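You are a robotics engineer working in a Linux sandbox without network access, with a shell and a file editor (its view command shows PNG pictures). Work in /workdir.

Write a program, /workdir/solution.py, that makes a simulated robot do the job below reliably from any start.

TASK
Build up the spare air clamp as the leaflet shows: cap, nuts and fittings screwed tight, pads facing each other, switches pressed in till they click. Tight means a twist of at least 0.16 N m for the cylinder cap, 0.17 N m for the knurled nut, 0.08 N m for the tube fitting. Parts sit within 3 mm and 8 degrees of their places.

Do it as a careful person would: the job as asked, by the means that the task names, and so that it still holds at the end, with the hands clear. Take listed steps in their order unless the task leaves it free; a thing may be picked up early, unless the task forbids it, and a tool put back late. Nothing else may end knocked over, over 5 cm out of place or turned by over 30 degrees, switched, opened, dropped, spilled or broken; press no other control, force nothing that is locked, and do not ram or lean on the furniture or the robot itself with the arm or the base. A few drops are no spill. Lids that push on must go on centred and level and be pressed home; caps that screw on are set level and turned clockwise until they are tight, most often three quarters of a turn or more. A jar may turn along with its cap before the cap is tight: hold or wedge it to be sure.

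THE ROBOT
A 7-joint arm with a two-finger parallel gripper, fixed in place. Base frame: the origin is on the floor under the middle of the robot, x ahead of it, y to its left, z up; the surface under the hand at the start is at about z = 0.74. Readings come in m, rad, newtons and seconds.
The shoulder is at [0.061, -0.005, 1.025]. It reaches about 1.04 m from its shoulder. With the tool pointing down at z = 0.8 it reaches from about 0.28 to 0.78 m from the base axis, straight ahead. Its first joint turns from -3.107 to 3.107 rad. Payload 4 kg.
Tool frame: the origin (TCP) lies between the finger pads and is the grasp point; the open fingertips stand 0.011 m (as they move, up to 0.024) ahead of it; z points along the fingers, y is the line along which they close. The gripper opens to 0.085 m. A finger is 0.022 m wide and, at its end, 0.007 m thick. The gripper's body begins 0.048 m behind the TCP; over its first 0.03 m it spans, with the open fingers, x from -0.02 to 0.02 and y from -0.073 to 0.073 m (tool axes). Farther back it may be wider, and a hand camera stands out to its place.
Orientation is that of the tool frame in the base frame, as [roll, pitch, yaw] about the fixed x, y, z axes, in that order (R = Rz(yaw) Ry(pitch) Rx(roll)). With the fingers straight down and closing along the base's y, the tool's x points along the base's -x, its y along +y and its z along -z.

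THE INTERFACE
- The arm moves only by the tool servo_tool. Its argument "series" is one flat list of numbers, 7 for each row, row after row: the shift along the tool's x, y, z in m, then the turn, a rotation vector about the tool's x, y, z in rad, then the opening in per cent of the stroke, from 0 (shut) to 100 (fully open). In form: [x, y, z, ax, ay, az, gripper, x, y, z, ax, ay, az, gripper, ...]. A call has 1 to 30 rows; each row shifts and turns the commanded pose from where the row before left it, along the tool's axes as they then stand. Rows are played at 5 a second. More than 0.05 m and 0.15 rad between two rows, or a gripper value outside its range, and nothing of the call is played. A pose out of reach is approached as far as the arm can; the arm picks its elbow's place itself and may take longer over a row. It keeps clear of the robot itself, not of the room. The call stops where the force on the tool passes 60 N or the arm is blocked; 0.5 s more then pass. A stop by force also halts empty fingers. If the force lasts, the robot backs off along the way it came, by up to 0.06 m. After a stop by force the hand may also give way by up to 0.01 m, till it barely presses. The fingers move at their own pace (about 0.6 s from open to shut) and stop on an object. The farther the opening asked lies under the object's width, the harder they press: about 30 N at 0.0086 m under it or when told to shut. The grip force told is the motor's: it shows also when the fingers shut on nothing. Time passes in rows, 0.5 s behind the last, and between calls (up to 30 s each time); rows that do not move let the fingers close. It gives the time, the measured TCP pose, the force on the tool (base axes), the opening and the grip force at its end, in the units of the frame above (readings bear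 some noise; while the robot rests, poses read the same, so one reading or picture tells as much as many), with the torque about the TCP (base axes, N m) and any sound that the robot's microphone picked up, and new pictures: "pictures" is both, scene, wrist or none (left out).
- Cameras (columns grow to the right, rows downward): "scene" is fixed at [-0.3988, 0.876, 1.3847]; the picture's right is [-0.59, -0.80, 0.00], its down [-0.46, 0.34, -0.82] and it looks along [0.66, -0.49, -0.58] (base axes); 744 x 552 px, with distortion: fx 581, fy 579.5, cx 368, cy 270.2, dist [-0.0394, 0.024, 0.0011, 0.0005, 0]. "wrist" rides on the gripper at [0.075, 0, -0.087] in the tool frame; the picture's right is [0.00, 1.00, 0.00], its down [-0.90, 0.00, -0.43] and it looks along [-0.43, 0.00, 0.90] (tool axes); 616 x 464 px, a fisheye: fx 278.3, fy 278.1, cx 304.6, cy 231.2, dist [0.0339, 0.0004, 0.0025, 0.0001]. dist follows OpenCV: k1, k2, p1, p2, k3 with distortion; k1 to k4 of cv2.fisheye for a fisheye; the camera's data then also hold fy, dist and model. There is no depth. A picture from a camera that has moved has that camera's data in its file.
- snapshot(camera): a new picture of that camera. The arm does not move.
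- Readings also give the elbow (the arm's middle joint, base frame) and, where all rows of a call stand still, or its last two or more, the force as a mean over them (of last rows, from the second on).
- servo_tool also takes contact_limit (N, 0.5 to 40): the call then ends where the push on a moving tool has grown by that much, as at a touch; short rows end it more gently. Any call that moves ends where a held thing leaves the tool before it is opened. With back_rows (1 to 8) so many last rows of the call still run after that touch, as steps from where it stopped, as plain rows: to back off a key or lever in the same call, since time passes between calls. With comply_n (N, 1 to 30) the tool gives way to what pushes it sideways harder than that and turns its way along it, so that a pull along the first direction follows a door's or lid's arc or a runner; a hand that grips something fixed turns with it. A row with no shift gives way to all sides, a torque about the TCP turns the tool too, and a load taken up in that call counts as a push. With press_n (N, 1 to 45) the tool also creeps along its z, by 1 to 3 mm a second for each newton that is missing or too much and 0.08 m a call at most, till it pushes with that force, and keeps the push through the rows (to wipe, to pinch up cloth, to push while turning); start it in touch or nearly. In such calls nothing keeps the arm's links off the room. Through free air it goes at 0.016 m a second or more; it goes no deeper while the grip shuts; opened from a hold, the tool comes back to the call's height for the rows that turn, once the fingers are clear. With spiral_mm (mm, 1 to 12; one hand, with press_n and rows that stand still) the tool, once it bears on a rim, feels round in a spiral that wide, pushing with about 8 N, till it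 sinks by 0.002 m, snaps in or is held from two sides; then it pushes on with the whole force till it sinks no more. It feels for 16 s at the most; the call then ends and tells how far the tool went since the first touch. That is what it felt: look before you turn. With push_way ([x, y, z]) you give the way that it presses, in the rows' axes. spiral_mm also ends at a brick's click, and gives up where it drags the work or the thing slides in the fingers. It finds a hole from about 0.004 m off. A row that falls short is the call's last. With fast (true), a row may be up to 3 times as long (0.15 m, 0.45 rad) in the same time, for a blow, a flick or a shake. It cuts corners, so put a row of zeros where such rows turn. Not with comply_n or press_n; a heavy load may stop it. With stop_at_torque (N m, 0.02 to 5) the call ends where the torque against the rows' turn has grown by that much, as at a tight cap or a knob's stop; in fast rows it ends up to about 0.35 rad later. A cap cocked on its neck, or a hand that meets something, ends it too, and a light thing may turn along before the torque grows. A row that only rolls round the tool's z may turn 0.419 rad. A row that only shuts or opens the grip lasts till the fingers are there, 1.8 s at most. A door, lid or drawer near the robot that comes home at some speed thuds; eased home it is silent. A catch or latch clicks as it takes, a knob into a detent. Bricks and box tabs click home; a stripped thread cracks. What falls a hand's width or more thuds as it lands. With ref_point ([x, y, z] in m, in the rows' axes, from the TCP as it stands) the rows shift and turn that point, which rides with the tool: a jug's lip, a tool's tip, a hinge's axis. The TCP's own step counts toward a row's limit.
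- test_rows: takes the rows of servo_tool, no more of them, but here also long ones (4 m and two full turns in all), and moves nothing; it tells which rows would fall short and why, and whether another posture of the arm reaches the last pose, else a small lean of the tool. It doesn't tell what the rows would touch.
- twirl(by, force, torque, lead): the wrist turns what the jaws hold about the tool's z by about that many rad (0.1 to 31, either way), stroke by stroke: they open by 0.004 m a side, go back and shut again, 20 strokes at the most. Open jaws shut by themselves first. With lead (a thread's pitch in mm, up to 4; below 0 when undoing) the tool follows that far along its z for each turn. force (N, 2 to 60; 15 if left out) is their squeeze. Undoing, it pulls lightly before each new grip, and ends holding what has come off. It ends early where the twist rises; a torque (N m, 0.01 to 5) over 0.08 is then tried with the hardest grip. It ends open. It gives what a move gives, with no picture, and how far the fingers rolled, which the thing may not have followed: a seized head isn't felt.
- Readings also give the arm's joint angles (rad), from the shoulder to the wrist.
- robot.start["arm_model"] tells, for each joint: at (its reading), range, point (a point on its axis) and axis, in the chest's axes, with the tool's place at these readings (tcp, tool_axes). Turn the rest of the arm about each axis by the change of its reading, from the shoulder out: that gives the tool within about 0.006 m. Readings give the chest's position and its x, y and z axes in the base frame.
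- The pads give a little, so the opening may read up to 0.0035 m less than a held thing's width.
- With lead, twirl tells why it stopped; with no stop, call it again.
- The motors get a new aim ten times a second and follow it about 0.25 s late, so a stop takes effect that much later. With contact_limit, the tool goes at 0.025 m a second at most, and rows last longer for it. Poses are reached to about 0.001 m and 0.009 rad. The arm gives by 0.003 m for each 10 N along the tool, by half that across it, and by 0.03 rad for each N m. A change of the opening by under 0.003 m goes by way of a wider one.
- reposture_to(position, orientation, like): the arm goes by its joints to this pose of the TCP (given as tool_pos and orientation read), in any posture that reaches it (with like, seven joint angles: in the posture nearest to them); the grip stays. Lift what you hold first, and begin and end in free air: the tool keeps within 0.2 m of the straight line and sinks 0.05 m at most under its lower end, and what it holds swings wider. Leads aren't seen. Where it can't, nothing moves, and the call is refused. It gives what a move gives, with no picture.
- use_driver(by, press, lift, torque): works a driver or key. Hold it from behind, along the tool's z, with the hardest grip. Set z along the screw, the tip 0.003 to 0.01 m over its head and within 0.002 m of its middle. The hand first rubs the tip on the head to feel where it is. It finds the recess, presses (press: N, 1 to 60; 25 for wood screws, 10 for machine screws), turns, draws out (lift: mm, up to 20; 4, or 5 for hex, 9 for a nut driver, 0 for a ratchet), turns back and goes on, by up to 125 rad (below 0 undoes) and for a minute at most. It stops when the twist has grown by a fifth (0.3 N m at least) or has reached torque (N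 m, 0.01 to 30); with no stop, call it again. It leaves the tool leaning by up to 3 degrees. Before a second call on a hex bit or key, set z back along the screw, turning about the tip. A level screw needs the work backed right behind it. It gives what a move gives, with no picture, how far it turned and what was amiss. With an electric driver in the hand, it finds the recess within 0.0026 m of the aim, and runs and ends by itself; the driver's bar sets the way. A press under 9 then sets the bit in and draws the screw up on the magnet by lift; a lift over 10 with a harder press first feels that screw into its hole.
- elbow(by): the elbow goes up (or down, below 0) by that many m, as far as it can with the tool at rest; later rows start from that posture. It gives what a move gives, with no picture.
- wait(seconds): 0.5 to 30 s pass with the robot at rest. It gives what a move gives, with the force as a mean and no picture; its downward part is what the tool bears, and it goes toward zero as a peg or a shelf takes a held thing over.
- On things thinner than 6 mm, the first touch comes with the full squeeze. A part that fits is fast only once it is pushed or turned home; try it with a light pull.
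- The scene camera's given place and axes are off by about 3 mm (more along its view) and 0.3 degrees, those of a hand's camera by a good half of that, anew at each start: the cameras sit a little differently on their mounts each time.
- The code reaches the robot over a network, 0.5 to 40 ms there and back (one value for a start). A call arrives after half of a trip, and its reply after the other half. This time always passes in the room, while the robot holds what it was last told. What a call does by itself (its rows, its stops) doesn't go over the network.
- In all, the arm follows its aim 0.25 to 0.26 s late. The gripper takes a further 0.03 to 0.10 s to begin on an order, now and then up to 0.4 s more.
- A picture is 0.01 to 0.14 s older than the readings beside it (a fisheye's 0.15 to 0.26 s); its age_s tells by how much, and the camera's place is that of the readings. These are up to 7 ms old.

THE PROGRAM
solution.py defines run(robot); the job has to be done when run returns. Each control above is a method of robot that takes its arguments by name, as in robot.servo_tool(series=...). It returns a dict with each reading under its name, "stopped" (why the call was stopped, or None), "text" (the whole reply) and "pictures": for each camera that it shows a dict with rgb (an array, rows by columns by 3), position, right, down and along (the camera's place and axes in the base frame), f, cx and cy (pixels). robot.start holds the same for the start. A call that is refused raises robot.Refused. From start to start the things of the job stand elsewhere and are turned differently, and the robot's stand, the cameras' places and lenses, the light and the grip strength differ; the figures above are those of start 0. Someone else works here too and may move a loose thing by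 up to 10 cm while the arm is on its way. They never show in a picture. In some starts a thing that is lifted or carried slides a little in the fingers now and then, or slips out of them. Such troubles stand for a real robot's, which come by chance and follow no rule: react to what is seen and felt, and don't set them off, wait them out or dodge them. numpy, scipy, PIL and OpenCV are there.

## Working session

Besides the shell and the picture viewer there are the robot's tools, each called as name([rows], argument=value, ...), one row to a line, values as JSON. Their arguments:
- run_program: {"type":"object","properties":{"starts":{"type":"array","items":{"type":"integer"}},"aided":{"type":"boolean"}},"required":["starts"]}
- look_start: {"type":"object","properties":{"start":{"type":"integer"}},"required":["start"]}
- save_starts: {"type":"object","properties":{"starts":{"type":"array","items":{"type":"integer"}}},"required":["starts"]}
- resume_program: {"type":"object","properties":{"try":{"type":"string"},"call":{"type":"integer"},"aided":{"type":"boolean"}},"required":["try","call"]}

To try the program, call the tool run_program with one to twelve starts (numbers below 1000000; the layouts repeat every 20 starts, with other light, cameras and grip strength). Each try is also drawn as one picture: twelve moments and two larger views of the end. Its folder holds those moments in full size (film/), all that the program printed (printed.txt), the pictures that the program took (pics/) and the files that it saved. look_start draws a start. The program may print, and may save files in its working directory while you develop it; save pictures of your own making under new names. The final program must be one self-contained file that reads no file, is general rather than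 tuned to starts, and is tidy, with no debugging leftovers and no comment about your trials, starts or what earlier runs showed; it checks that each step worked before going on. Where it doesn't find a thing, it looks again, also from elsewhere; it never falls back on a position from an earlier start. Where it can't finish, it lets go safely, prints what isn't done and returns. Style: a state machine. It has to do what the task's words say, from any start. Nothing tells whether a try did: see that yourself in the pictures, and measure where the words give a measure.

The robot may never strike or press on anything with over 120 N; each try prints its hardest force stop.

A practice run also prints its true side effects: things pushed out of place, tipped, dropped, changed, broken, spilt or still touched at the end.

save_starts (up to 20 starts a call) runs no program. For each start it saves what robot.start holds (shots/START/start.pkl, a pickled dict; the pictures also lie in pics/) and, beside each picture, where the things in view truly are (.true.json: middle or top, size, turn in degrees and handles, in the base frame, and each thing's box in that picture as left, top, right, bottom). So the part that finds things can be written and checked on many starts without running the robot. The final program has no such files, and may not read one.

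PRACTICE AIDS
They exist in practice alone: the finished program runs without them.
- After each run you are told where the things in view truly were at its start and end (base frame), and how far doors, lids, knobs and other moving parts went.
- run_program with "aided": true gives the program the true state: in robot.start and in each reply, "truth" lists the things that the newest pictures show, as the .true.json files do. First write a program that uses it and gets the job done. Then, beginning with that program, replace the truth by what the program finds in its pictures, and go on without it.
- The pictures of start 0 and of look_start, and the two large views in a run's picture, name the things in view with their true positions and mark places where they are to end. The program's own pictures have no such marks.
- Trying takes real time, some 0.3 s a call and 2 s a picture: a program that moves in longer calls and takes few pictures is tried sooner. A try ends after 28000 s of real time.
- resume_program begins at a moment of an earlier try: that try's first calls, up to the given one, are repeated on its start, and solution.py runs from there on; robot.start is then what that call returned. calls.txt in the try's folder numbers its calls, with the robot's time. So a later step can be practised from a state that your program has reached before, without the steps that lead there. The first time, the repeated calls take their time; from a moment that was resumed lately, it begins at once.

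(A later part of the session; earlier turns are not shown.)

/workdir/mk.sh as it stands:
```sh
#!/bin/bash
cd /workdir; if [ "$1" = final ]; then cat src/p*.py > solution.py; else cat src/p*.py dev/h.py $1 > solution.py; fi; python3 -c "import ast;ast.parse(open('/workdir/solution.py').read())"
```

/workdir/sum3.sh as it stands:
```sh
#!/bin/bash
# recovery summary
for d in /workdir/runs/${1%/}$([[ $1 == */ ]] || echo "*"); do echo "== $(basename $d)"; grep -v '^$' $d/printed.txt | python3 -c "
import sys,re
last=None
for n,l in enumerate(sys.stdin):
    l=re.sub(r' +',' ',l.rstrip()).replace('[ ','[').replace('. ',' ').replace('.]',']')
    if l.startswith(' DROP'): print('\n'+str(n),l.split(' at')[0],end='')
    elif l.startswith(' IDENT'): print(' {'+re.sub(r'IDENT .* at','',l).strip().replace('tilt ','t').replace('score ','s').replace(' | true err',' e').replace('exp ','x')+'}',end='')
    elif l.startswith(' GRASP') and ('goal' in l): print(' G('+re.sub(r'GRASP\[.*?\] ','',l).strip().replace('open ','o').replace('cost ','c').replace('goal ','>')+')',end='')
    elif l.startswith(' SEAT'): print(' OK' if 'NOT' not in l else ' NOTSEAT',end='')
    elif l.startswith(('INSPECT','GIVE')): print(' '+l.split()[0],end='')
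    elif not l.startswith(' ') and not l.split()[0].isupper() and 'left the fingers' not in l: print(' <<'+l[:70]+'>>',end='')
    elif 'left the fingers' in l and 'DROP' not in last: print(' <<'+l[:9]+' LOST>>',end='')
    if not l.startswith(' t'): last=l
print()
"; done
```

```bash
cd /workdir; ./sum3.sh 026; for s in 1 4 8 11; do echo == $s; grep -v '^$' runs/026_start$s/printed.txt | grep -A9 '^DRAG ' | cut -c1-220; done
```

```text
== 026_start1

30  DROP tube fitting {[-87 -130 15] x0.6 -> [-87 -130 15] t0.0 s0.69 e[0.4 0.2 0 ] t0 cpu 17} <<pick: the fingers missed the tube fitting>> {[-98 -221 8] x0.66 -> [-98 -221 8] t90.0 s0.64 e[-0.4 -0.6 -0.8] t90 cpu 17} {[-29 -240 8] x0.63 -> [-29 -238 8] t90.0 s0.55 e[-0.6 0.3 -0.8] t90 cpu 16} G(g0 l-60 r0 d3.1 o33 c2.4 cpu 1 >[-120 -240 15] l30 t0) {[-120 -240 15] x0.0 -> [-140 -220 8] t90.0 s0.60 e[0.4 0.4 -0.8] t90 cpu 11} G(g0 l0 r0 d6.0 o33 c0.4 cpu 5 >[-120 -240 8] l0 t90) {[-120 -240 8] x0.0 -> [-121 -241 8] t90.0 s0.44 e[-0.6 0.2 0.2] t90 cpu 11} G(g0 l-60 r0 d3.1 o33 c2.5 cpu 1 >[-120 -240 15] l30 t0) {[-120 -240 15] x0.0 -> [-120 -240 15] t0.0 s0.67 e[0.3 -0.3 0 ] t0 cpu 16} <<insert: the tube fitting does not slide in>> OK {[-101 190 4] x0.53 -> NONE e[-155.9 240 -14.6] t0 cpu 14} INSPECT {[-101 190 4] x0.58 -> NONE e[-156 239.7 -14.6] t0 cpu 18} {[-68 -259 4] xNone -> NONE e[155.5 -26.7 -15 ] t0 cpu 17} {[-173 -389 4] xNone -> NONE e[173.5 -192.7 -15 ] t0 cpu 21} {[-30 -385 4] xNone -> NONE e[271.5 -88.7 -15 ] t0 cpu 16} INSPECT {[-160 -130 19] x0.78 -> [-160 -130 19] t0.0 s0.80 e[-0.6 -0.2 0.5] t0 cpu 16}
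428  DROP reed switch {[-171 -119 7] x0.69 -> [-164 -116 17] t88.7 s0.76 e[-0.1 -0 0.8] t90 cpu 23} {[-101 190 4] x0.58 -> NONE e[-156.1 240 -14.6] t0 cpu 17} {[-112 -119 4] xNone -> [-112 -114 4] t90.0 s0.78 e[-0.1 -0.4 0.4] t90 cpu 16} G(g1 l30 r0 d1.7 o15 c4.8 cpu 1 >[-120 -240 16] l-60 t0) {[-120 -240 16] x0.0 -> [-120 -240 16] t0.0 s0.85 e[0.2 -0.2 0.5] t0 cpu 11} OK
574  DROP reed switch {[-90 -67 16] x0.71 -> [-90 -67 16] t0.0 s0.79 e[-0.6 0.2 0.5] t0 cpu 19} G(g2 l0 r0 d6.0 o25 c0.6 cpu 8 >[-120 -240 16] l0 t0) OK <<The air clamp is built up.>>
== 026_start11

28  DROP tube fitting {[97 110 15] x0.67 -> [98 110 15] t0.0 s0.66 e[0.4 0.1 0 ] t0 cpu 15} OK {[21 263 4] x0.52 -> NONE e[-121 377.3 -14.6] t0 cpu 10} INSPECT {[-160 -130 19] x0.74 -> [-160 -130 19] t0.0 s0.77 e[-0.5 -0.5 0.5] t0 cpu 16}
146  DROP reed switch {[-229 -136 4] x0.87 -> [-229 -136 4] t90.0 s0.76 e[0.1 0.2 0.4] t90 cpu 12} {[-206 -160 4] x0.86 -> [-206 -160 4] t90.0 s0.71 e[0.2 -0.8 0.4] t90 cpu 16} G(g1 l30 r0 d1.7 o23 c4.7 cpu 0 >[40 -200 16] l-60 t0) {[40 -200 16] x0.0 -> [40 -199 16] t0.0 s0.85 e[0.5 -0 0.5] t0 cpu 16} OK
283  DROP reed switch {[-118 -67 4] x0.9 -> [-117 -67 4] t90.0 s0.76 e[-0 0.3 0.4] t90 cpu 22} {[-118 -31 4] x0.89 -> [-117 -32 4] t90.0 s0.80 e[-0.7 0.1 0.4] t90 cpu 14} G(g3 l0 r0 d3.0 o49 c0.6 cpu 2 >[40 -200 4] l0 t90) {[40 -200 4] x0.0 -> [41 -200 4] t90.0 s0.63 e[-0.3 0.1 0.4] t90 cpu 14} G(g1 l45 r0 d2.1 o23 c3.3 cpu 1 >[40 -200 16] l-45 t0) {[40 -200 16] x0.0 -> [40 -201 16] t0.0 s0.82 e[-0.1 -0 0.5] t0 cpu 14} OK <<The air clamp is built up.>>
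== 026_start4

30  DROP tube fitting {[-105 -130 15] x0.63 -> [-105 -130 15] t0.0 s0.59 e[-0.2 -0 0 ] t0 cpu 16} OK
114  DROP reed switch {[-106 -99 4] x0.78 -> [-107 -99 3] t90.0 s0.63 e[0 0.4 0.4] t90 cpu 15} {[-106 -134 3] x0.83 -> [-105 -133 3] t90.0 s0.66 e[0 0.5 0.4] t90 cpu 14} G(g3 l0 r0 d1.9 o49 c1.3 cpu 2 >[-120 -240 3] l0 t90) {[-120 -240 3] x0.0 -> [-119 -240 3] t90.0 s0.61 e[-0.1 0.4 0.4] t90 cpu 11} G(g2 l38 r0 d1.0 o25 c4.7 cpu 1 >[-120 -240 16] l-52 t0) {[-120 -240 16] x0.0 -> [-120 -240 16] t0.0 s0.82 e[0 -0.1 0.5] t0 cpu 16} OK
280  DROP reed switch {[-170 -174 6] x0.79 -> [-171 -174 3] t90.0 s0.70 e[0.5 -0.5 0.4] t90 cpu 13} {[-148 -197 3] x0.75 -> [-148 -197 3] t90.0 s0.51 e[-0.3 0 0.4] t90 cpu 19} G(g2 l38 r-0 d1.0 o25 c4.6 cpu 1 >[-120 -240 16] l-52 t0) {[-120 -240 16] x0.0 -> [-120 -239 16] t0.0 s0.80 e[-0.2 0.2 0.5] t0 cpu 14} OK <<The air clamp is built up.>>
== 026_start8

28  DROP tube fitting {[57 -141 15] x0.75 -> [57 -141 15] t0.0 s0.72 e[-0.1 -0.5 0 ] t0 cpu 16} OK {[-94 271 3] x0.58 -> [-95 271 3] t90.0 s0.37 e[-208.5 301.9 -15.6] t0 cpu 10} INSPECT <<drag: the arm did not get there as planned>> {[-160 -130 19] x0.72 -> [-160 -130 19] t0.0 s0.81 e[-0.4 -0 0.5] t0 cpu 12}
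155  DROP reed switch {[-194 -89 7] x0.63 -> [-197 -90 3] t90.0 s0.67 e[-0.5 -0.3 0.4] t90 cpu 13} {[-208 -121 4] x0.68 -> [-210 -122 3] t90.0 s0.63 e[-0.2 -0.2 0.4] t90 cpu 19} G(g2 l38 r0 d1.0 o25 c5.0 cpu 1 >[-80 200 16] l-52 t0) {[-80 200 16] x0.0 -> [-80 200 16] t0.0 s0.84 e[-0.3 0.3 0.5] t0 cpu 10} OK
289  DROP reed switch {[-149 -87 7] x0.65 -> [-159 -89 14] t147.1 s0.35 e[-62.9 -216.2 -28.9] t0 cpu 19} {[-159 -129 16] xNone -> NONE e[-35.4 -244.2 -27 ] t0 cpu 13} {[151 -150 4] xNone -> [166 -158 30] t144.1 s0.38 e[214.9 -35.1 -12.8] t0 cpu 12} INSPECT NOTSEAT NOTSEAT {[-93 271 3] x0.6 -> [-95 271 3] t90.0 s0.42 e[-272.5 83.9 -39.6] t0 cpu 21} <<drag: the arm did not get there as planned>> {[-159 -126 7] x0.47 -> NONE e[-37.6 -242.6 -35.6] t0 cpu 16} {[-159 -89 16] xNone -> NONE e[-63.4 -216.2 -27 ] t0 cpu 17} {[-159 -129 16] xNone -> NONE e[-35.4 -244.2 -27 ] t0 cpu 19} {[-83 -386 4] xNone -> NONE e[200.6 -372.2 -39 ] t0 cpu 21} INSPECT {[3 254 3] x0.48 -> NONE e[-191.2 140.5 -39.6] t0 cpu 16} {[-15 -389 4] xNone -> NONE e[250.6 -326.2 -39 ] t0 cpu 12} {[7 249 10] xNone -> NONE e[-185.4 139.8 -33 ] t0 cpu 13} {[-92 269 10] xNone -> NONE e[-269.4 83.8 -33 ] t0 cpu 12} INSPECT {[2 255 3] x0.46 -> NONE e[-192.7 140.5 -39.6] t0 cpu 16} {[-100 264 10] xNone -> NONE e[-271.4 75.8 -33 ] t0 cpu 17} {[7 252 10] xNone -> [-2 243 22] t178.8 s0.38 e[-187 129.5 -20.6] t0 cpu 15} {[-12 -386 10] xNone -> NONE e[250.6 -322.2 -33 ] t0 cpu 15} INSPECT G(g2 l-60 r1 d6.0 o25 c2.2 cpu 6 >[-80 200 9] l29 t90) <<pick: the arm did not get there as planned>> {[-94 272 3] x0.59 -> [-95 271 3] t90.0 s0.38 e[-272.6 84 -39.6] t0 cpu 19} {[-159 -89 16] xNone -> NONE e[-63.4 -216.2 -27 ] t0 cpu 18} {[-157 -130 16] xNone -> NONE e[-33.4 -244.2 -27 ] t0 cpu 15} {[-174 -390 4] xNone -> NONE e[138.6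 -440.2 -39 ] t0 cpu 16} INSPECT <<skipped reed switch>> <<The air clamp is built up.>>
== 1
DRAG tube fitting t188
  DRAGPLAN [ -98. -221.    8.] (array([ -95., -217.,   40.]), 0, array([-25., -25.,   0.]))
    t209 n10 p[ -96.  -216.9  116.1] e[-0.4 -0.9  0.8] F[-0.1, 0.0, 0.3] Tz0.02 o0.0/18.7 
    t211 n5 p[ -96.8 -216.9   70.2] e[-1.  -1.4 -0.1] F[0.2, 0.5, 0.1] Tz0.04 o0.0/18.2 
    t213 n6 p[ -95.1 -216.9   46.1] e[-0.6 -1.3 -0.3] F[-0.5, -0.7, 0.1] Tz0.01 o0.0/18.6 
    t215 n8 p[ -94.7 -217.3   40.5] e[-0.  -1.3 -0. ] F[-0.2, 0.4, -0.1] Tz-0.02 o0.0/19.1 stopped in row 8: TOUCH
    t218 n12 p[-118.2 -240.    40.5] e[-0.6  1.  -0. ] F[-0.1, 2.5, 6.5] Tz0.02 o0.0/13.6 
    t220 n7 p[-119.9 -240.9  112.8] e[-0.6 -1.9 -2.7] F[0.6, 0.8, -0.2] Tz0.02 o0.0/18.1 
SURVEY tube fitting t220
    t223 n10 p[ -36.3 -245.4  284.3] e[ 0.8 -1.4 -2.8] F[-0.7, 0.6, 0.3] Tz0.0 o85.2/0.0 
--
DRAG reed switch t974
  DRAGPLAN [-164. -116.   17.] (array([-167., -109.,   45.]), 0, array([35.,  0.,  0.]))
    t1010 n26 p[-167.1 -108.9  120.7] e[-0.2 -0.1  0.2] F[0.2, 0.1, -0.4] Tz-0.01 o0.3/18.4 
    t1013 n5 p[-167.5 -108.6   75.1] e[-0.7 -0.2 -0.4] F[0.2, -0.1, -0.1] Tz-0.02 o0.3/18.8 
    t1014 n6 p[-167.2 -108.8   51.9] e[-0.9 -0.3  0.2] F[-0.3, 0.2, 0.2] Tz0.0 o0.3/18.7 
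    t1017 n8 p[-166.8 -109.6   45. ] e[-0.  -0.6 -0. ] F[-1.2, 0.6, 0.8] Tz-0.01 o0.3/18.5 stopped in row 8: TOUCH
    t1020 n12 p[-131.9 -109.1   40.6] e[-0.5 -0.4 -4.4] F[0.5, 0.5, 0.1] Tz0.03 o0.3/18.3 
    t1022 n7 p[-132.2 -108.7  116.1] e[-0.5  0.1  0.5] F[0.3, -0.2, -0.2] Tz-0.01 o0.3/18.9 
SURVEY reed switch t1022
    t1026 n16 p[ -37.3 -243.   287.1] e[-1.6 -0.4  0. ] F[-0.4, 0.2, -0.1] Tz0.02 o85.3/0.0 
== 4
DRAG reed switch t268
  DRAGPLAN [-107.  -99.    3.] (array([-109.,  -92.,   31.]), 0, array([  0., -35.,   0.]))
    t287 n5 p[-108.4  -91.7  105.3] e[ 0.5  0.5 -0.4] F[0.2, 0.1, -0.3] Tz0.01 o0.1/31.5 
    t289 n5 p[-108.   -91.7   60.4] e[ 0.8  0.8 -0.3] F[-0.4, -0.2, -0.6] Tz-0.01 o0.1/31.9 
    t291 n6 p[-109.2  -91.8   36.7] e[ 0.5  0.4 -0.2] F[0.6, 0.1, 0.3] Tz-0.01 o0.1/32.6 
    t293 n8 p[-108.8  -91.9   31. ] e[ 0.8  0.6 -0. ] F[0.9, 0.6, 0.9] Tz-0.04 o0.1/32.3 stopped in row 8: TOUCH
    t296 n12 p[-107.2 -126.7   30.7] e[ 1.9  1.8 -0.3] F[-0.6, 1.6, 5.6] Tz-0.02 o0.1/34.5 
    t298 n7 p[-108.9 -127.1  103. ] e[-0.9 -1.5 -2.7] F[-0.6, -0.1, -0.6] Tz0.01 o0.1/32.3 
SURVEY reed switch t298
    t302 n16 p[ -41.  -231.8  284.8] e[-0.6 -0.5 -2.6] F[0.5, -0.2, 0.6] Tz-0.01 o85.2/0.1 
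--
DRAG reed switch t593
  DRAGPLAN [-171. -174.    3.] (array([-164., -177.,   31.]), 0, array([ 25., -25.,   0.]))
    t614 n32 p[-164.8 -177.3  105.7] e[-0.5 -0.6 -0. ] F[-1.2, -0.1, 0.1] Tz0.02 o0.0/23.9 
    t617 n5 p[-165.6 -177.5   60.4] e[-1.  -1.3 -0.3] F[0.0, 0.5, 0.1] Tz0.0 o0.0/24.1 
    t618 n6 p[-164.3 -177.6   36.7] e[-0.7 -1.3 -0.2] F[-0.4, 0.6, 0.0] Tz-0.01 o0.0/24.5 
    t620 n8 p[-164.1 -177.8   30.9] e[-0.4 -1.4 -0. ] F[-0.4, -0.1, 1.0] Tz-0.02 o0.0/24.5 stopped in row 7: TOUCH
    t623 n12 p[-139.3 -201.4   30.9] e[-1.2 -0.5 -0. ] F[-0.8, 0.0, 4.2] Tz0.0 o0.0/35.1 
    t625 n7 p[-139.2 -201.7  103.4] e[ 0.3 -0.1 -2.5] F[-0.5, 0.7, 0.8] Tz0.01 o0.0/24.3 
SURVEY reed switch t625
    t631 n21 p[ -40.8 -232.2  285. ] e[-0.1 -0.6 -2.4] F[0.0, 0.6, -0.2] Tz0.0 o85.5/0.1 
== 8
DRAG reed switch t213
  DRAGPLAN [-95. 271.   3.] (array([-101.,  267.,   31.]), 0, array([-13.,  32.,   0.]))
    t232 n23 p[-100.4  267.4  104.9] e[ 0.5  0.8 -0.8] F[0.5, -0.3, -0.3] Tz-0.04 o0.0/31.7 
    t234 n5 p[-100.8  267.4   77.8] e[ 0.2  0.6 -0. ] F[-0.1, -0.5, 0.8] Tz0.01 o0.0/29.4 stopped in row 4: TOUCH
drag: the arm did not get there as planned
RECOVER reed switch t234
    t237 n1 p[-100.7  267.4   78. ] e[0.3 0.6 0.2] F[-0.2, 0.0, 0.6] Tz-0.02 o8.1/0.2 
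    t238 n7 p[-101.8  267.2  149.1] e[-0.4 -0.3 -0.9] F[0.3, -0.8, -1.1] Tz-0.03 o8.1/0.1 
SURVEY reed switch t238
    t244 n19 p[ -47.7 -217.5  280.9] e[ 0.1 -0.7 -0. ] F[0.3, -0.6, 0.3] Tz0.0 o85.3/0.0 
--
DRAG reed switch t372
  DRAGPLAN [-197.  -90.    3.] (array([-193.,  -90.,   31.]), 0, array([-13., -32.,   0.]))
    t394 n23 p[-193.6  -89.2  106.2] e[-0.5  0.3  0.5] F[0.0, -0.2, 0.2] Tz0.01 o0.0/31.7 
    t396 n5 p[-193.4  -89.3   61.2] e[-0.3  0.3  0.5] F[-0.4, 0.2, 0.4] Tz-0.03 o0.0/31.7 
    t398 n7 p[-192.8  -89.1   36.7] e[-0.2  1.   0.4] F[-0.8, -0.4, -0.3] Tz0.01 o0.0/31.2 
    t400 n8 p[-194.   -89.9   30.9] e[-0.5 -0.4 -0. ] F[0.3, 0.1, -0.3] Tz-0.01 o0.0/31.8 stopped in row 8: TOUCH
    t403 n12 p[-206.7 -122.    30.7] e[-0.1  0.3 -0.2] F[-1.5, 1.2, 5.2] Tz-0.02 o0.0/29.9 
    t405 n7 p[-208.  -122.3  104. ] e[-0.7 -1.1 -1.7] F[0.3, 0.7, 0.1] Tz-0.02 o0.0/32.3 
SURVEY reed switch t405
    t408 n11 p[ -48.1 -215.5  277.3] e[-1.6  0.4 -3.7] F[-0.6, -0.1, -0.1] Tz-0.02 o85.2/0.0 
--
DRAG reed switch t730
  DRAGPLAN [ 166. -158.   30.] (array([ 164., -152.,   72.]), 20, array([-35.,  -0.,   0.]))
    t736 n10 p[ 162.2 -152.1  147.1] e[-1.3 -1.6  0. ] F[-0.6, 0.0, -0.4] Tz0.0 o0.0/29.5 
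    t738 n5 p[ 163.2 -152.2   99.3] e[-0.4 -0.9 -2.8] F[-0.2, 0.3, -0.1] Tz0.01 o0.0/29.6 
    t740 n6 p[ 163.  -150.9   78.7] e[-1.9 -0.9 -1.4] F[-0.1, -0.1, -0.8] Tz-0.01 o0.0/29.7 
    t742 n8 p[ 163.5 -152.1   69.8] e[-0.7 -1.4 -1.3] F[-0.1, -1.1, 0.4] Tz0.0 o0.0/30.1 
    t745 n12 p[ 139.2 -151.8   42.2] e[  6.7   6.4 -28.9] F[-0.4, 0.5, 0.3] Tz-0.01 o0.0/29.7 
    t747 n7 p[ 139.  -151.7  116. ] e[-0.2 -0.1 -1.2] F[0.3, 0.1, -0.5] Tz-0.01 o0.0/29.0 
SURVEY reed switch t747
    t751 n11 p[ -47.3 -215.4  278.3] e[-1.1  1.  -2.7] F[0.1, -0.5, -0.2] Tz-0.01 o85.1/0.1 
--
DRAG reed switch t796
  DRAGPLAN [-95. 271.   3.] (array([-101.,  267.,   31.]), 0, array([-13.,  32.,   0.]))
    t828 n23 p[-101.3  268.3  106.5] e[-0.8  0.9  0.8] F[0.3, 0.9, 0.0] Tz0.0 o0.2/30.2 
    t830 n5 p[-100.7  268.8   78. ] e[-0.7  1.7 -0. ] F[0.4, -0.8, 1.0] Tz0.0 o0.2/30.1 stopped in row 4: TOUCH
drag: the arm did not get there as planned
RECOVER reed switch t830
    t832 n1 p[-101.3  268.    78.4] e[-0.6  0.7  0.4] F[1.0, -1.3, 2.3] Tz0.01 o8.2/0.1 
    t834 n7 p[-99.9 268.3 149.9] e[ 0.2  1.9 -0.1] F[0.2, -0.5, -0.5] Tz0.02 o8.2/0.1 
SURVEY reed switch t834
    t840 n19 p[ -49.1 -215.7  280. ] e[-2.1 -0.4 -0.9] F[0.4, -0.3, 0.3] Tz0.02 o85.2/0.1 
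== 11
DRAG reed switch t360
  DRAGPLAN [-229. -136.    4.] (array([-224., -141.,   34.]), 20, array([ 25., -25.,   0.]))
    t378 n23 p[-222.  -142.1  109.5] e[1.6 0.6 0.1] F[-0.4, 0.1, -0.1] Tz0.01 o0.0/35.1 
    t380 n5 p[-222.  -141.7   66. ] e[1.3 0.9 1.6] F[0.3, -0.2, 0.4] Tz0.0 o0.0/35.3 
    t382 n7 p[-222.8 -141.3   39.7] e[1.4 1.3 0.4] F[0.0, -0.9, -0.3] Tz0.01 o0.0/35.4 
    t384 n8 p[-223.9 -141.9   35.2] e[ 1.   0.1 -0.1] F[0.1, 0.6, 0.5] Tz-0.03 o0.0/35.3 stopped in row 6: TOUCH
    t387 n12 p[-200.3 -165.2   35. ] e[-0.9  0.3 -0.3] F[-1.7, 0.1, 8.6] Tz-0.02 o0.0/33.9 
    t389 n7 p[-200.1 -165.8  105.5] e[ 0.6 -0.3 -4.5] F[0.8, 0.4, -1.3] Tz-0.01 o0.0/35.3 
SURVEY reed switch t389
    t392 n12 p[ -11.  -233.1  287.4] e[ 0.   2.  -5.6] F[-0.4, -0.1, 0.2] Tz-0.01 o85.1/0.0 
--
DRAG reed switch t617
  DRAGPLAN [-117.  -67.    4.] (array([-115.,  -74.,   33.]), 0, array([-0., 35.,  0.]))
    t646 n26 p[-114.3  -75.   107.2] e[ 1.2  0.1 -0.6] F[-0.4, -0.1, 0.1] Tz0.0 o0.2/34.8 
    t649 n5 p[-115.1  -74.1   63.2] e[-0.   0.2  0.4] F[0.6, 0.0, -0.1] Tz0.01 o0.2/34.4 
    t651 n7 p[-114.7  -75.2   37.9] e[ 1.  -0.1 -0.6] F[0.8, 0.1, 0.6] Tz-0.01 o0.2/34.8 
    t653 n8 p[-115.6  -74.9   32.8] e[ 0.1 -0.5 -0. ] F[-0.3, -0.3, -0.1] Tz0.03 o0.2/33.6 stopped in row 8: TOUCH
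    t656 n12 p[-115.7  -40.2   32.9] e[ 0.3 -0.8  0.1] F[0.6, -1.4, 5.5] Tz0.01 o0.2/34.0 
    t658 n7 p[-117.4  -41.5  106.4] e[-0.3 -2.1 -1.5] F[0.6, 0.1, 0.3] Tz0.0 o0.2/35.2 
SURVEY reed switch t658
    t662 n15 p[ -14.1 -234.9  291.7] e[-0.9 -1.4 -1.3] F[0.1, -0.8, 0.6] Tz0.0 o85.3/0.1 
```

```bash
cd /workdir; grep -v '^$' runs/026_start1/printed.txt | sed -n 18,75p | cut -c1-200; grep -v '^$' runs/026_start1/printed.txt | grep -n -A45 '^INSERT tube' | head -60 | cut -c1-200
```

```text
    t42 n12 p[ -19.6 -136.8  110.8] e[ 0.2 -0.6  0. ] F[-0.5, -1.1, 0.7] Tz-0.01 o32.5/0.1 
    snap 6
  SEEN tube fitting moved[0.2 0.3 0. ] score 0.69
  GRASP[ -19. -136.   36.] g0 l0 r0 d6.0 open 33 cost 0.4 cpu 1
PICK tube fitting t43
    t45 n6 p[ -19.5 -136.9  111.2] e[ 0.2 -0.8  0.4] F[0.2, 0.3, 0.0] Tz0.03 o32.5/0.1 
    t47 n5 p[ -19.8 -135.6   65.6] e[-0.9 -0.1 -0.2] F[-0.5, -0.1, 0.0] Tz-0.05 o32.5/0.0 
    t49 n4 p[ -19.8 -136.2   45.4] e[-1.1 -0.7 -0.5] F[-0.1, -0.9, -0.4] Tz0.0 o32.5/0.1 
    t50 n4 p[ -18.8 -137.1   38.8] e[-0.1 -0.9 -0.4] F[0.0, -0.1, 0.8] Tz0.01 o32.5/0.1 
    t51 n3 p[ -18.9 -135.9   36. ] e[-0.4 -0.5 -0.2] F[0.1, 0.3, -0.6] Tz-0.02 o32.5/0.1 
    t52 n1 p[ -18.9 -135.9   36. ] e[-0.4 -0.5 -0.2] F[-0.6, -0.4, -0.5] Tz0.04 o16.9/23.1 
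    t54 n7 p[ -19.1 -135.3  110.6] foot[ -19.  -135.5   74.6] e[-1.  -0.2 -0.6] F[1.0, 0.3, -0.5] Tz0.01 o16.9/22.9 
ALIGN tube fitting t54
  DROP tube fitting at [-26.1 -86.7  75.2]
    t56 n6 p[-38.3 -38.7 111. ] foot[-38.4 -38.8  75. ] e[-0.1 -0.9 -0.2] F[0.6, -0.5, -0.1] Tz-0.03 o21.6/0.3 
    t57 n1 p[-38.1 -38.2 111. ] foot[-38.2 -38.4  75. ] e[-0.3 -0.5 -0.2] F[-0.1, 0.1, -0.4] Tz-0.03 o0.0/18.8 
align: the tube fitting has left the fingers
RECOVER tube fitting t57
    t59 n1 p[-38.1 -38.2 111. ] e[-0.3 -0.5 -0.2] F[1.2, -0.3, -0.2] Tz-0.02 o8.0/0.1 
    t61 n5 p[-38.3 -38.5 149.7] e[-0.3 -0.8 -0.3] F[0.2, -0.4, -0.3] Tz0.02 o8.0/0.1 
SURVEY tube fitting t61
    t64 n11 p[ -35.6 -243.4  287.2] e[-0.1  0.5  0.1] F[0.0, -0.3, 0.4] Tz-0.01 o84.9/0.2 
    snap 7
    t68 n10 p[-33.7 -10.7 285.3] e[-0.8 -0.9 -2. ] F[-0.3, -0.1, -0.6] Tz0.0 o84.9/0.1 
    snap 8
    t71 n10 p[-78.1 193.8 263.3] e[-0.1 -0.9 -0.7] F[-0.6, -0.7, 0.0] Tz0.02 o84.9/0.1 
    snap 9
    t76 n17 p[-19.1 -40.8 162.6] e[-0.4 -0.7 -0.4] F[0.0, -0.6, -0.2] Tz0.01 o84.9/0.2 
    snap 10
    t83 n26 p[-18.3  28.4 163.2] e[ 0.1 -1.3  0.2] F[-1.0, -0.4, 1.2] Tz0.0 o84.9/0.1 
    snap 11
    t88 n15 p[-23.7  -4.9 133. ] e[-1.  -0.2 -0. ] F[-0.3, -0.2, -1.3] Tz0.01 o84.9/0.0 
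    snap 12
  FOUND 0.7705540555930119 [('switch rack', [-160.0, -70.0, 6.0], 0.87), ('reed switch', [-101.0, 191.0, 4.0], 0.57), ('reed switch', [-160.0, -90.0, 19.0], 0.71), ('tube fitting', [-87.0, -130.0, 15.
EXAMINE tube fitting t89
    t96 n8 p[ -92.5 -129.9  109.3] e[-0.4 -0.3  1.3] F[-0.1, -0.2, 0.7] Tz-0.01 o84.9/0.1 
    snap 13
    t99 n8 p[-181.9  -48.7  108.3] e[-0.8 -0.4  0.3] F[0.0, 0.1, 0.9] Tz-0.01 o84.9/0.0 
    snap 14
    t102 n9 p[-184.  -208.1  107. ] e[-1.3 -0.2 -1. ] F[-0.8, 0.0, 0.5] Tz0.03 o84.9/0.0 
    snap 15
    t107 n15 p[ -87.9 -134.9  107.4] e[-0.8 -0.5 -0.6] F[0.5, 0.5, -0.1] Tz0.03 o84.9/0.0 
    snap 16
  IDENT tube fitting n10 at[ -87. -130.   15.] exp 0.6 -> [ -87. -130.   15.] tilt 0.0 score 0.69 | true err[0.4 0.2 0. ] tilt 0 cpu 17
CHOOSE tube fitting t108
  GRASP[ -87. -130.   36.] g0 l0 r0 d6.0 open 33 cost 0.4 cpu 0
PICK tube fitting t108
    t129 n10 p[ -87.8 -131.   110.5] e[-0.2 -1.3 -0.3] F[-0.3, 0.3, 0.0] Tz-0.01 o33.2/0.0 
    t131 n5 p[ -88.1 -130.4   65.5] e[-0.8 -1.  -0.3] F[-0.7, 0.3, 0.6] Tz0.02 o33.2/0.0 
    t132 n4 p[ -87.2 -130.2   45.9] e[-0.9 -1.  -0. ] F[0.3, 0.7, 0.2] Tz0.06 o33.2/0.0 
    t134 n4 p[ -85.9 -130.9   39.7] e[ 0.3 -0.8  0.8] F[-0.2, -0.6, -0.2] Tz-0.02 o33.2/0.1 
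    t135 n3 p[ -86.9 -130.2   35.2] e[-0.2 -0.8 -0. ] F[0.1, 0.1, -0.2] Tz-0.03 o33.2/0.0 
    t136 n1 p[ -86.9 -130.2   35.2] e[-0.2 -0.9 -0. ] F[0.6, 0.3, 0.2] Tz0.02 o0.0/18.4 
pick: the fingers missed the tube fitting
RECOVER tube fitting t136
    t138 n1 p[ -86.9 -130.2   35.2] e[-0.2 -0.8 -0. ] F[0.8, -0.6, 0.4] Tz0.02 o8.1/0.0 
    t140 n9 p[ -86.7 -130.7  150.1] e[ 0.3 -1.1  0.1] F[-1.2, -0.5, -0.8] Tz-0.03 o8.1/0.0 
SURVEY tube fitting t140
238:INSERT tube fitting t490
239-    t491 n1 p[-62.7  30.5  76.3] foot[-62.9  30.2  40.3] e[ 0.7 -1.6 -1.7] F[2.1, -0.2, 0.1] Tz0.02 o15.9/22.6 
240-    t492 n3 p[-62.5  31.7  75.4] foot[-62.8  31.5  39.4] e[ 0.2 -1.3 -0.4] F[0.1, 0.2, -0.1] Tz-0.01 o14.9/22.5 stopped in row 3: TOUCH
241-    t494 n15 p[-62.5  31.7  75.4] foot[-62.7  31.4  39.4] e[ 0.3 -1.3  0. ] F[-0.5, 0.8, 1.0] Tz-0.01 o14.9/23.3 stopped in row 5: TOUCH
242-    t495 n4 p[-62.6  31.5  83.6] foot[-62.9  31.4  47.6] e[ 0.3 -1.4  0.2] F[-0.2, 0.6, -0.5] Tz0.0 o14.9/23.0 
243-    t497 n7 p[-62.6  31.4  75.6] foot[-62.9  31.3  39.6] e[-0.8 -0.9  2.6] F[-1.8, 1.2, 4.6] Tz0.03 o14.9/22.7 
244-    t498 n5 p[-62.5  31.4  75.6] foot[-62.8  31.4  39.6] e[-0.8 -0.8  2.6] F[-2.6, 0.4, 0.6] Tz-0.03 o14.9/23.3 stopped in row 5: TOUCH
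245-    t500 n16 p[-62.5  31.3  75.6] foot[-62.8  31.3  39.6] e[-0.7 -0.9  2.6] F[-2.7, 0.6, 0.5] Tz-0.02 o14.9/23.2 stopped in row 5: TOUCH
246-    t501 n4 p[-61.9  29.   83.3] foot[-62.1  28.9  47.3] e[ 1.5 -2.1  2.3] F[-0.1, -0.5, -0.6] Tz-0.01 o14.9/22.5 
247-    t503 n6 p[-63.   31.2  76.1] foot[-63.2  31.2  40.1] e[ 0.7 -1.3  3.1] F[-1.2, 0.8, 1.1] Tz-0.03 o14.9/22.4 
248-    t505 n6 p[-63.1  31.3  76.1] foot[-63.4  31.3  40.1] e[ 0.6 -1.3  3.1] F[0.1, 0.6, 0.8] Tz-0.04 o14.9/22.5 stopped in row 5: TOUCH
249-    t506 n16 p[-63.2  31.2  76.1] foot[-63.3  31.2  40.1] e[ 0.6 -1.4  3.1] F[0.3, -0.3, -0.1] Tz-0.05 o14.9/21.9 stopped in row 5: TOUCH
250-    t508 n4 p[-63.7  30.5  84.1] foot[-64.2  30.4  48.1] e[ 0.7 -2.3  3.1] F[-0.6, -0.5, 0.1] Tz0.01 o14.9/23.1 
251-    t509 n6 p[-63.   31.7  76. ] foot[-63.5  31.6  40. ] e[-0.8 -1.7  3. ] F[-1.9, 0.5, -0.7] Tz0.0 o14.9/23.0 
252-    t511 n6 p[-63.   31.6  76. ] foot[-63.4  31.6  40. ] e[-0.7 -1.7  3. ] F[-1.5, 0.7, -0.1] Tz-0.02 o14.9/22.2 stopped in row 5: TOUCH
253-    t512 n16 p[-63.   31.6  76. ] foot[-63.4  31.6  40. ] e[-0.7 -1.7  3. ] F[-2.3, 0.8, 0.0] Tz-0.02 o14.9/22.6 stopped in row 5: TOUCH
254-    t514 n4 p[-62.7  29.9  83.5] foot[-63.1  29.7  47.5] e[ 0.7 -2.6  2.5] F[-0.3, -0.6, 0.1] Tz0.01 o14.9/22.5 
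255-    t516 n6 p[-63.5  31.2  76.3] foot[-63.8  31.2  40.3] e[-0.  -1.   3.3] F[-0.2, 3.6, -0.8] Tz-0.02 o14.9/22.1 
256-    t517 n6 p[-63.6  31.1  76.3] foot[-63.8  31.2  40.3] e[-0.  -1.1  3.3] F[-1.1, 3.1, -0.1] Tz-0.02 o14.9/22.7 stopped in row 5: TOUCH
257-    t519 n16 p[-63.7  31.2  76.3] foot[-63.8  31.2  40.3] e[-0.1 -1.1  3.3] F[0.2, 2.4, -0.2] Tz-0.03 o14.9/23.4 stopped in row 6: TOUCH
258-    t520 n4 p[-64.6  29.4  84.2] foot[-64.9  29.2  48.2] e[ 0.5 -2.9  3.2] F[0.5, 0.1, -0.4] Tz0.01 o14.9/23.2 
259-    t522 n6 p[-63.2  30.   80.3] foot[-63.6  29.9  44.3] e[ 1.  -1.6 -0.3] F[0.2, 0.0, 0.6] Tz0.03 o14.9/23.2 stopped in row 6: TOUCH
260-    t524 n19 p[-63.5  29.9  80.2] foot[-63.9  29.7  44.2] e[ 0.9 -1.9  0. ] F[-0.3, 0.0, 1.7] Tz-0.04 o14.9/22.3 stopped in row 5: TOUCH
261-    t525 n4 p[-63.7  30.1  88.2] foot[-64.1  29.9  52.2] e[ 0.6 -1.9  0. ] F[-0.3, -0.1, 0.1] Tz0.01 o14.9/22.8 
262-    t528 n11 p[-62.6  29.5  80.4] foot[-62.9  29.4  44.4] e[ 1.4 -1.5  0.1] F[0.1, 0.7, 0.9] Tz0.01 o14.9/22.5 stopped in row 11: TOUCH
263-    t529 n20 p[-63.2  29.4  80.4] foot[-63.6  29.2  44.4] e[ 1.1 -2.   0.1] F[0.3, 0.0, 0.7] Tz0.02 o14.9/22.8 stopped in row 5: TOUCH
264-    t531 n4 p[-63.3  29.4  88. ] foot[-63.6  29.2  52. ] e[ 1.  -2.1 -0.3] F[-0.1, 0.3, 0.2] Tz0.0 o14.9/23.0 
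265-insert: the tube fitting does not slide in
266-RECOVER tube fitting t531
267-    t533 n6 p[-63.6  30.5 149.3] foot[-63.9  30.3 113.3] e[-0.  -1.5 -0.7] F[0.2, -0.5, -1.3] Tz-0.03 o14.9/23.0 
268-SET_DOWN tube fitting t533
269-    t536 n12 p[-121.9 -241.6  111.8] foot[-122.3 -241.7   75.8] e[-0.4 -2.6  0.8] F[-0.4, 0.3, 0.1] Tz0.02 o14.9/22.6 
270-    snap 53
271-  LOAD tube fitting shift -1.0 score 0.26
272-    t539 n5 p[-120.4 -241.6  111.6] foot[-121.8 -241.6   75.6] e[ 0.  -2.2  0.6] F[-0.3, 1.1, -0.3] Tz0.02 o14.9/22.7 
273-    t542 n5 p[-120.6 -243.1   61.5] foot[-122.  -243.    25.5] e[ 0.8 -3.4  0.5] F[-0.4, 0.6, -0.7] Tz-0.02 o14.9/23.2 
274-    t543 n5 p[-119.5 -241.1   50.4] foot[-120.8 -241.1   14.4] e[ 0.6 -2.6 -0.3] F[-0.5, -0.2, 0.5] Tz-0.03 o14.9/22.8 stopped in row 5: TOUCH
275-    t544 n1 p[-119.7 -240.3   50.4] foot[-121.1 -240.3   14.4] e[-0.2 -2.2 -0.3] F[0.0, -0.1, -0.3] Tz-0.01 o14.9/23.0 
276-    t545 n1 p[-119.7 -240.3   50.4] foot[-121.1 -240.3   14.4] e[-0.2 -2.2 -0.3] F[-0.5, -0.1, 1.5] Tz-0.01 o22.9/0.1 
277-    t547 n7 p[-119.5 -241.   125.4] e[ 0.5 -2.5 -0.3] F[0.1, -0.1, -1.1] Tz-0.01 o22.9/0.0 
278-CHOOSE tube fitting t547
279-APPROACH tube fitting t547
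280-    t549 n5 p[-121.8 -241.6  110.6] e[-0.1 -2.4 -0.1] F[-0.3, 0.1, -0.4] Tz0.0 o33.0/0.1 
281-    snap 54
282-  SEEN tube fitting moved[1.9 1.2 0. ] score 0.72
283-  GRASP[-118. -241.   36.] g0 l0 r-0 d6.0 open 33 cost 0.3 cpu 0
--
296:INSERT tube fitting t565
297-    t566 n1 p[-62.9  29.4  74.9] foot[-62.7  29.4  39.9] e[ 1.5 -2.1 -2.1] F[-0.1, -0.2, 1.0] Tz0.01 o16.9/22.9 
298-    t567 n3 p[-62.4  31.2  71.3] foot[-62.2  31.2  36.3] e[ 1.5 -2.1 -2.1] F[0.3, -0.2, -1.1] Tz-0.01 o16.9/23.0 
299-    t568 n3 p[-62.4  32.   69.6] foot[-62.2  32.   34.6] e[ 1.4 -1.9 -1.3] F[-0.4, -0.1, 0.4] Tz0.0 o16.9/23.4 
300-    t569 n3 p[-62.7  32.2  67.2] foot[-62.5  32.2  32.2] e[ 1.1 -2.  -1.3] F[0.7, -0.4, -0.6] Tz0.0 o16.9/23.3 
301-    t572 n9 p[-62.6  31.8  61.2] foot[-62.4  31.8  26.2] e[ 1.4 -2.2  0. ] F[-0.2, 0.0, -0.2] Tz-0.03 o16.9/22.7 stopped in row 9: TOUCH
302-SCREW tube fitting t572
303-    t573 n5 p[-62.5  31.9  61.1] foot[-62.5  31.9  26.1] e[ 0.2 -2.6  1.1] F[-1.7, -1.5, 3.3] Tz0.01 o16.9/22.8 
304-    t582 n23 p[-62.3  31.9  61.1] foot[-62.4  31.8  26.1] e[ 0.  -0.1  0.2] F[0.6, 4.2, 0.8] Tz0.0 o16.9/22.7 
305-    t593 n27 p[-61.8  32.   60.2] foot[-62.   31.8  25.2] e[0.2 0.3 0.1] F[0.8, 5.2, 0.6] Tz0.03 o16.9/23.0 
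306-    t603 n27 p[-61.9  31.9  59.5] foot[-62.   31.8  24.5] e[0.2 0.2 0.2] F[0.2, 5.8, -0.1] Tz0.06 o16.9/22.8 
307-    t612 n22 p[-62.6  31.7  59.2] foot[-62.4  31.9  24.2] e[-0.1 -0.5  0.3] F[-1.3, 1.5, 1.5] Tz0.0 o16.9/23.0 
308-TIGHTEN tube fitting t612
```

```bash
cd /workdir; grep -v '^$' runs/026_start1/printed.txt | sed -n 216,238p | cut -c1-200; grep -c . runs/026_start1/calls.txt; grep -i -n "slid\|slip\|moved" runs/026_start1/*.txt | grep -v SEEN | head
```

```text
    snap 48
    t447 n8 p[-215.9 -160.2  108.7] e[-0.3 -2.2  0.7] F[0.3, 0.2, 0.0] Tz-0.02 o85.4/0.1 
    snap 49
    t450 n9 p[-218.  -319.8  108.5] e[-0.7 -2.1  0.5] F[0.2, -0.8, -0.6] Tz0.0 o85.4/0.0 
    snap 50
    t455 n15 p[-122.  -246.8  108. ] e[-0.1 -2.6  0. ] F[-0.4, 0.4, -0.5] Tz-0.02 o85.4/0.1 
    snap 51
  IDENT tube fitting n4 at[-120. -240.   15.] exp 0.0 -> [-120. -240.   15.] tilt 0.0 score 0.67 | true err[ 0.3 -0.3  0. ] tilt 0 cpu 16
CHOOSE tube fitting t456
  GRASP[-120. -240.   36.] g0 l0 r-0 d6.0 open 33 cost 0.3 cpu 1
PICK tube fitting t456
    t477 n16 p[-121.4 -241.5  110.4] e[ 0.3 -1.7 -0.4] F[-0.5, -0.9, 0.0] Tz0.01 o33.0/0.1 
    t479 n5 p[-121.6 -241.2   64.6] e[-0.1 -1.7 -1.2] F[0.0, 0.2, 0.2] Tz0.02 o33.0/0.2 
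    t480 n4 p[-121.7 -240.9   45.7] e[-0.6 -2.7 -0.9] F[-0.4, 0.0, -0.5] Tz0.01 o33.0/0.1 
    t482 n4 p[-120.4 -240.2   38.7] e[-0.6 -2.3 -1. ] F[-0.1, 0.5, -0.8] Tz0.02 o33.0/0.1 
    t483 n2 p[-120.2 -240.4   36.1] e[-0.3 -2.3 -0.6] F[0.2, 0.1, 0.6] Tz0.02 o33.0/0.1 
    t484 n1 p[-120.2 -240.3   36. ] e[-0.3 -2.2 -0.7] F[0.1, 0.8, 0.3] Tz-0.01 o16.8/22.6 
    t486 n7 p[-120.3 -240.4  111.9] foot[-120.5 -240.5   75.9] e[-0.3 -2.4  0.2] F[-0.1, 0.0, -0.3] Tz0.02 o15.9/23.1 
ALIGN tube fitting t486
    t489 n13 p[-62.   29.9  82.3] foot[-62.2  29.7  46.3] e[ 1.6 -1.5 -1.7] F[-0.1, 0.9, -0.6] Tz0.02 o15.9/22.5 
    snap 52
  LOAD tube fitting shift 0.0 score 0.00
INSERT tube fitting t490
646
runs/026_start1/printed.txt:265:insert: the tube fitting does not slide in
```

```bash
cd /workdir; cp -r src /tmp/src_ctx7; ./mk.sh final; awk 'length>120 {print FILENAME": "FNR": "length}' src/p*.py; python3 -m pyflakes solution.py 2>&1 | head; python3 - <<'EOF'
import re,ast,collections
s=open('/workdir/solution.py').read()
t=ast.parse(s)
names=collections.Counter(re.findall(r'[A-Za-z_]\w*',s))
for n in ast.walk(t):
    if isinstance(n,(ast.FunctionDef,ast.ClassDef)) and names[n.name]<2: print('unused',n.name)
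for n in t.body:
    if isinstance(n,ast.Assign):
        for x in ast.walk(n.targets[0]):
            if isinstance(x,ast.Name) and names[x.id]<2: print('unused',x.id)
EOF
```

```text
src/p1_things.py: 113: 122
src/p1_things.py: 148: 128
src/p1_things.py: 159: 121
src/p2_view.py: 182: 121
src/p3_find.py: 112: 124
src/p3_find.py: 210: 129
src/p3_find.py: 332: 121
src/p3_find.py: 340: 129
src/p3_find.py: 401: 121
src/p5_bench.py: 150: 125
src/p5_bench.py: 197: 130
src/p5_bench.py: 287: 124
src/p5_bench.py: 294: 128
src/p6_job.py: 7: 128
src/p6_job.py: 169: 121
src/p6_job.py: 246: 122
python3.13: No module named pyflakes
unused __post_init__
unused examine
unused inspect
unused approach
unused set_down
unused align
unused insert
unused screw
unused tighten
unused release
unused check
unused recover
unused give_up
unused park
```

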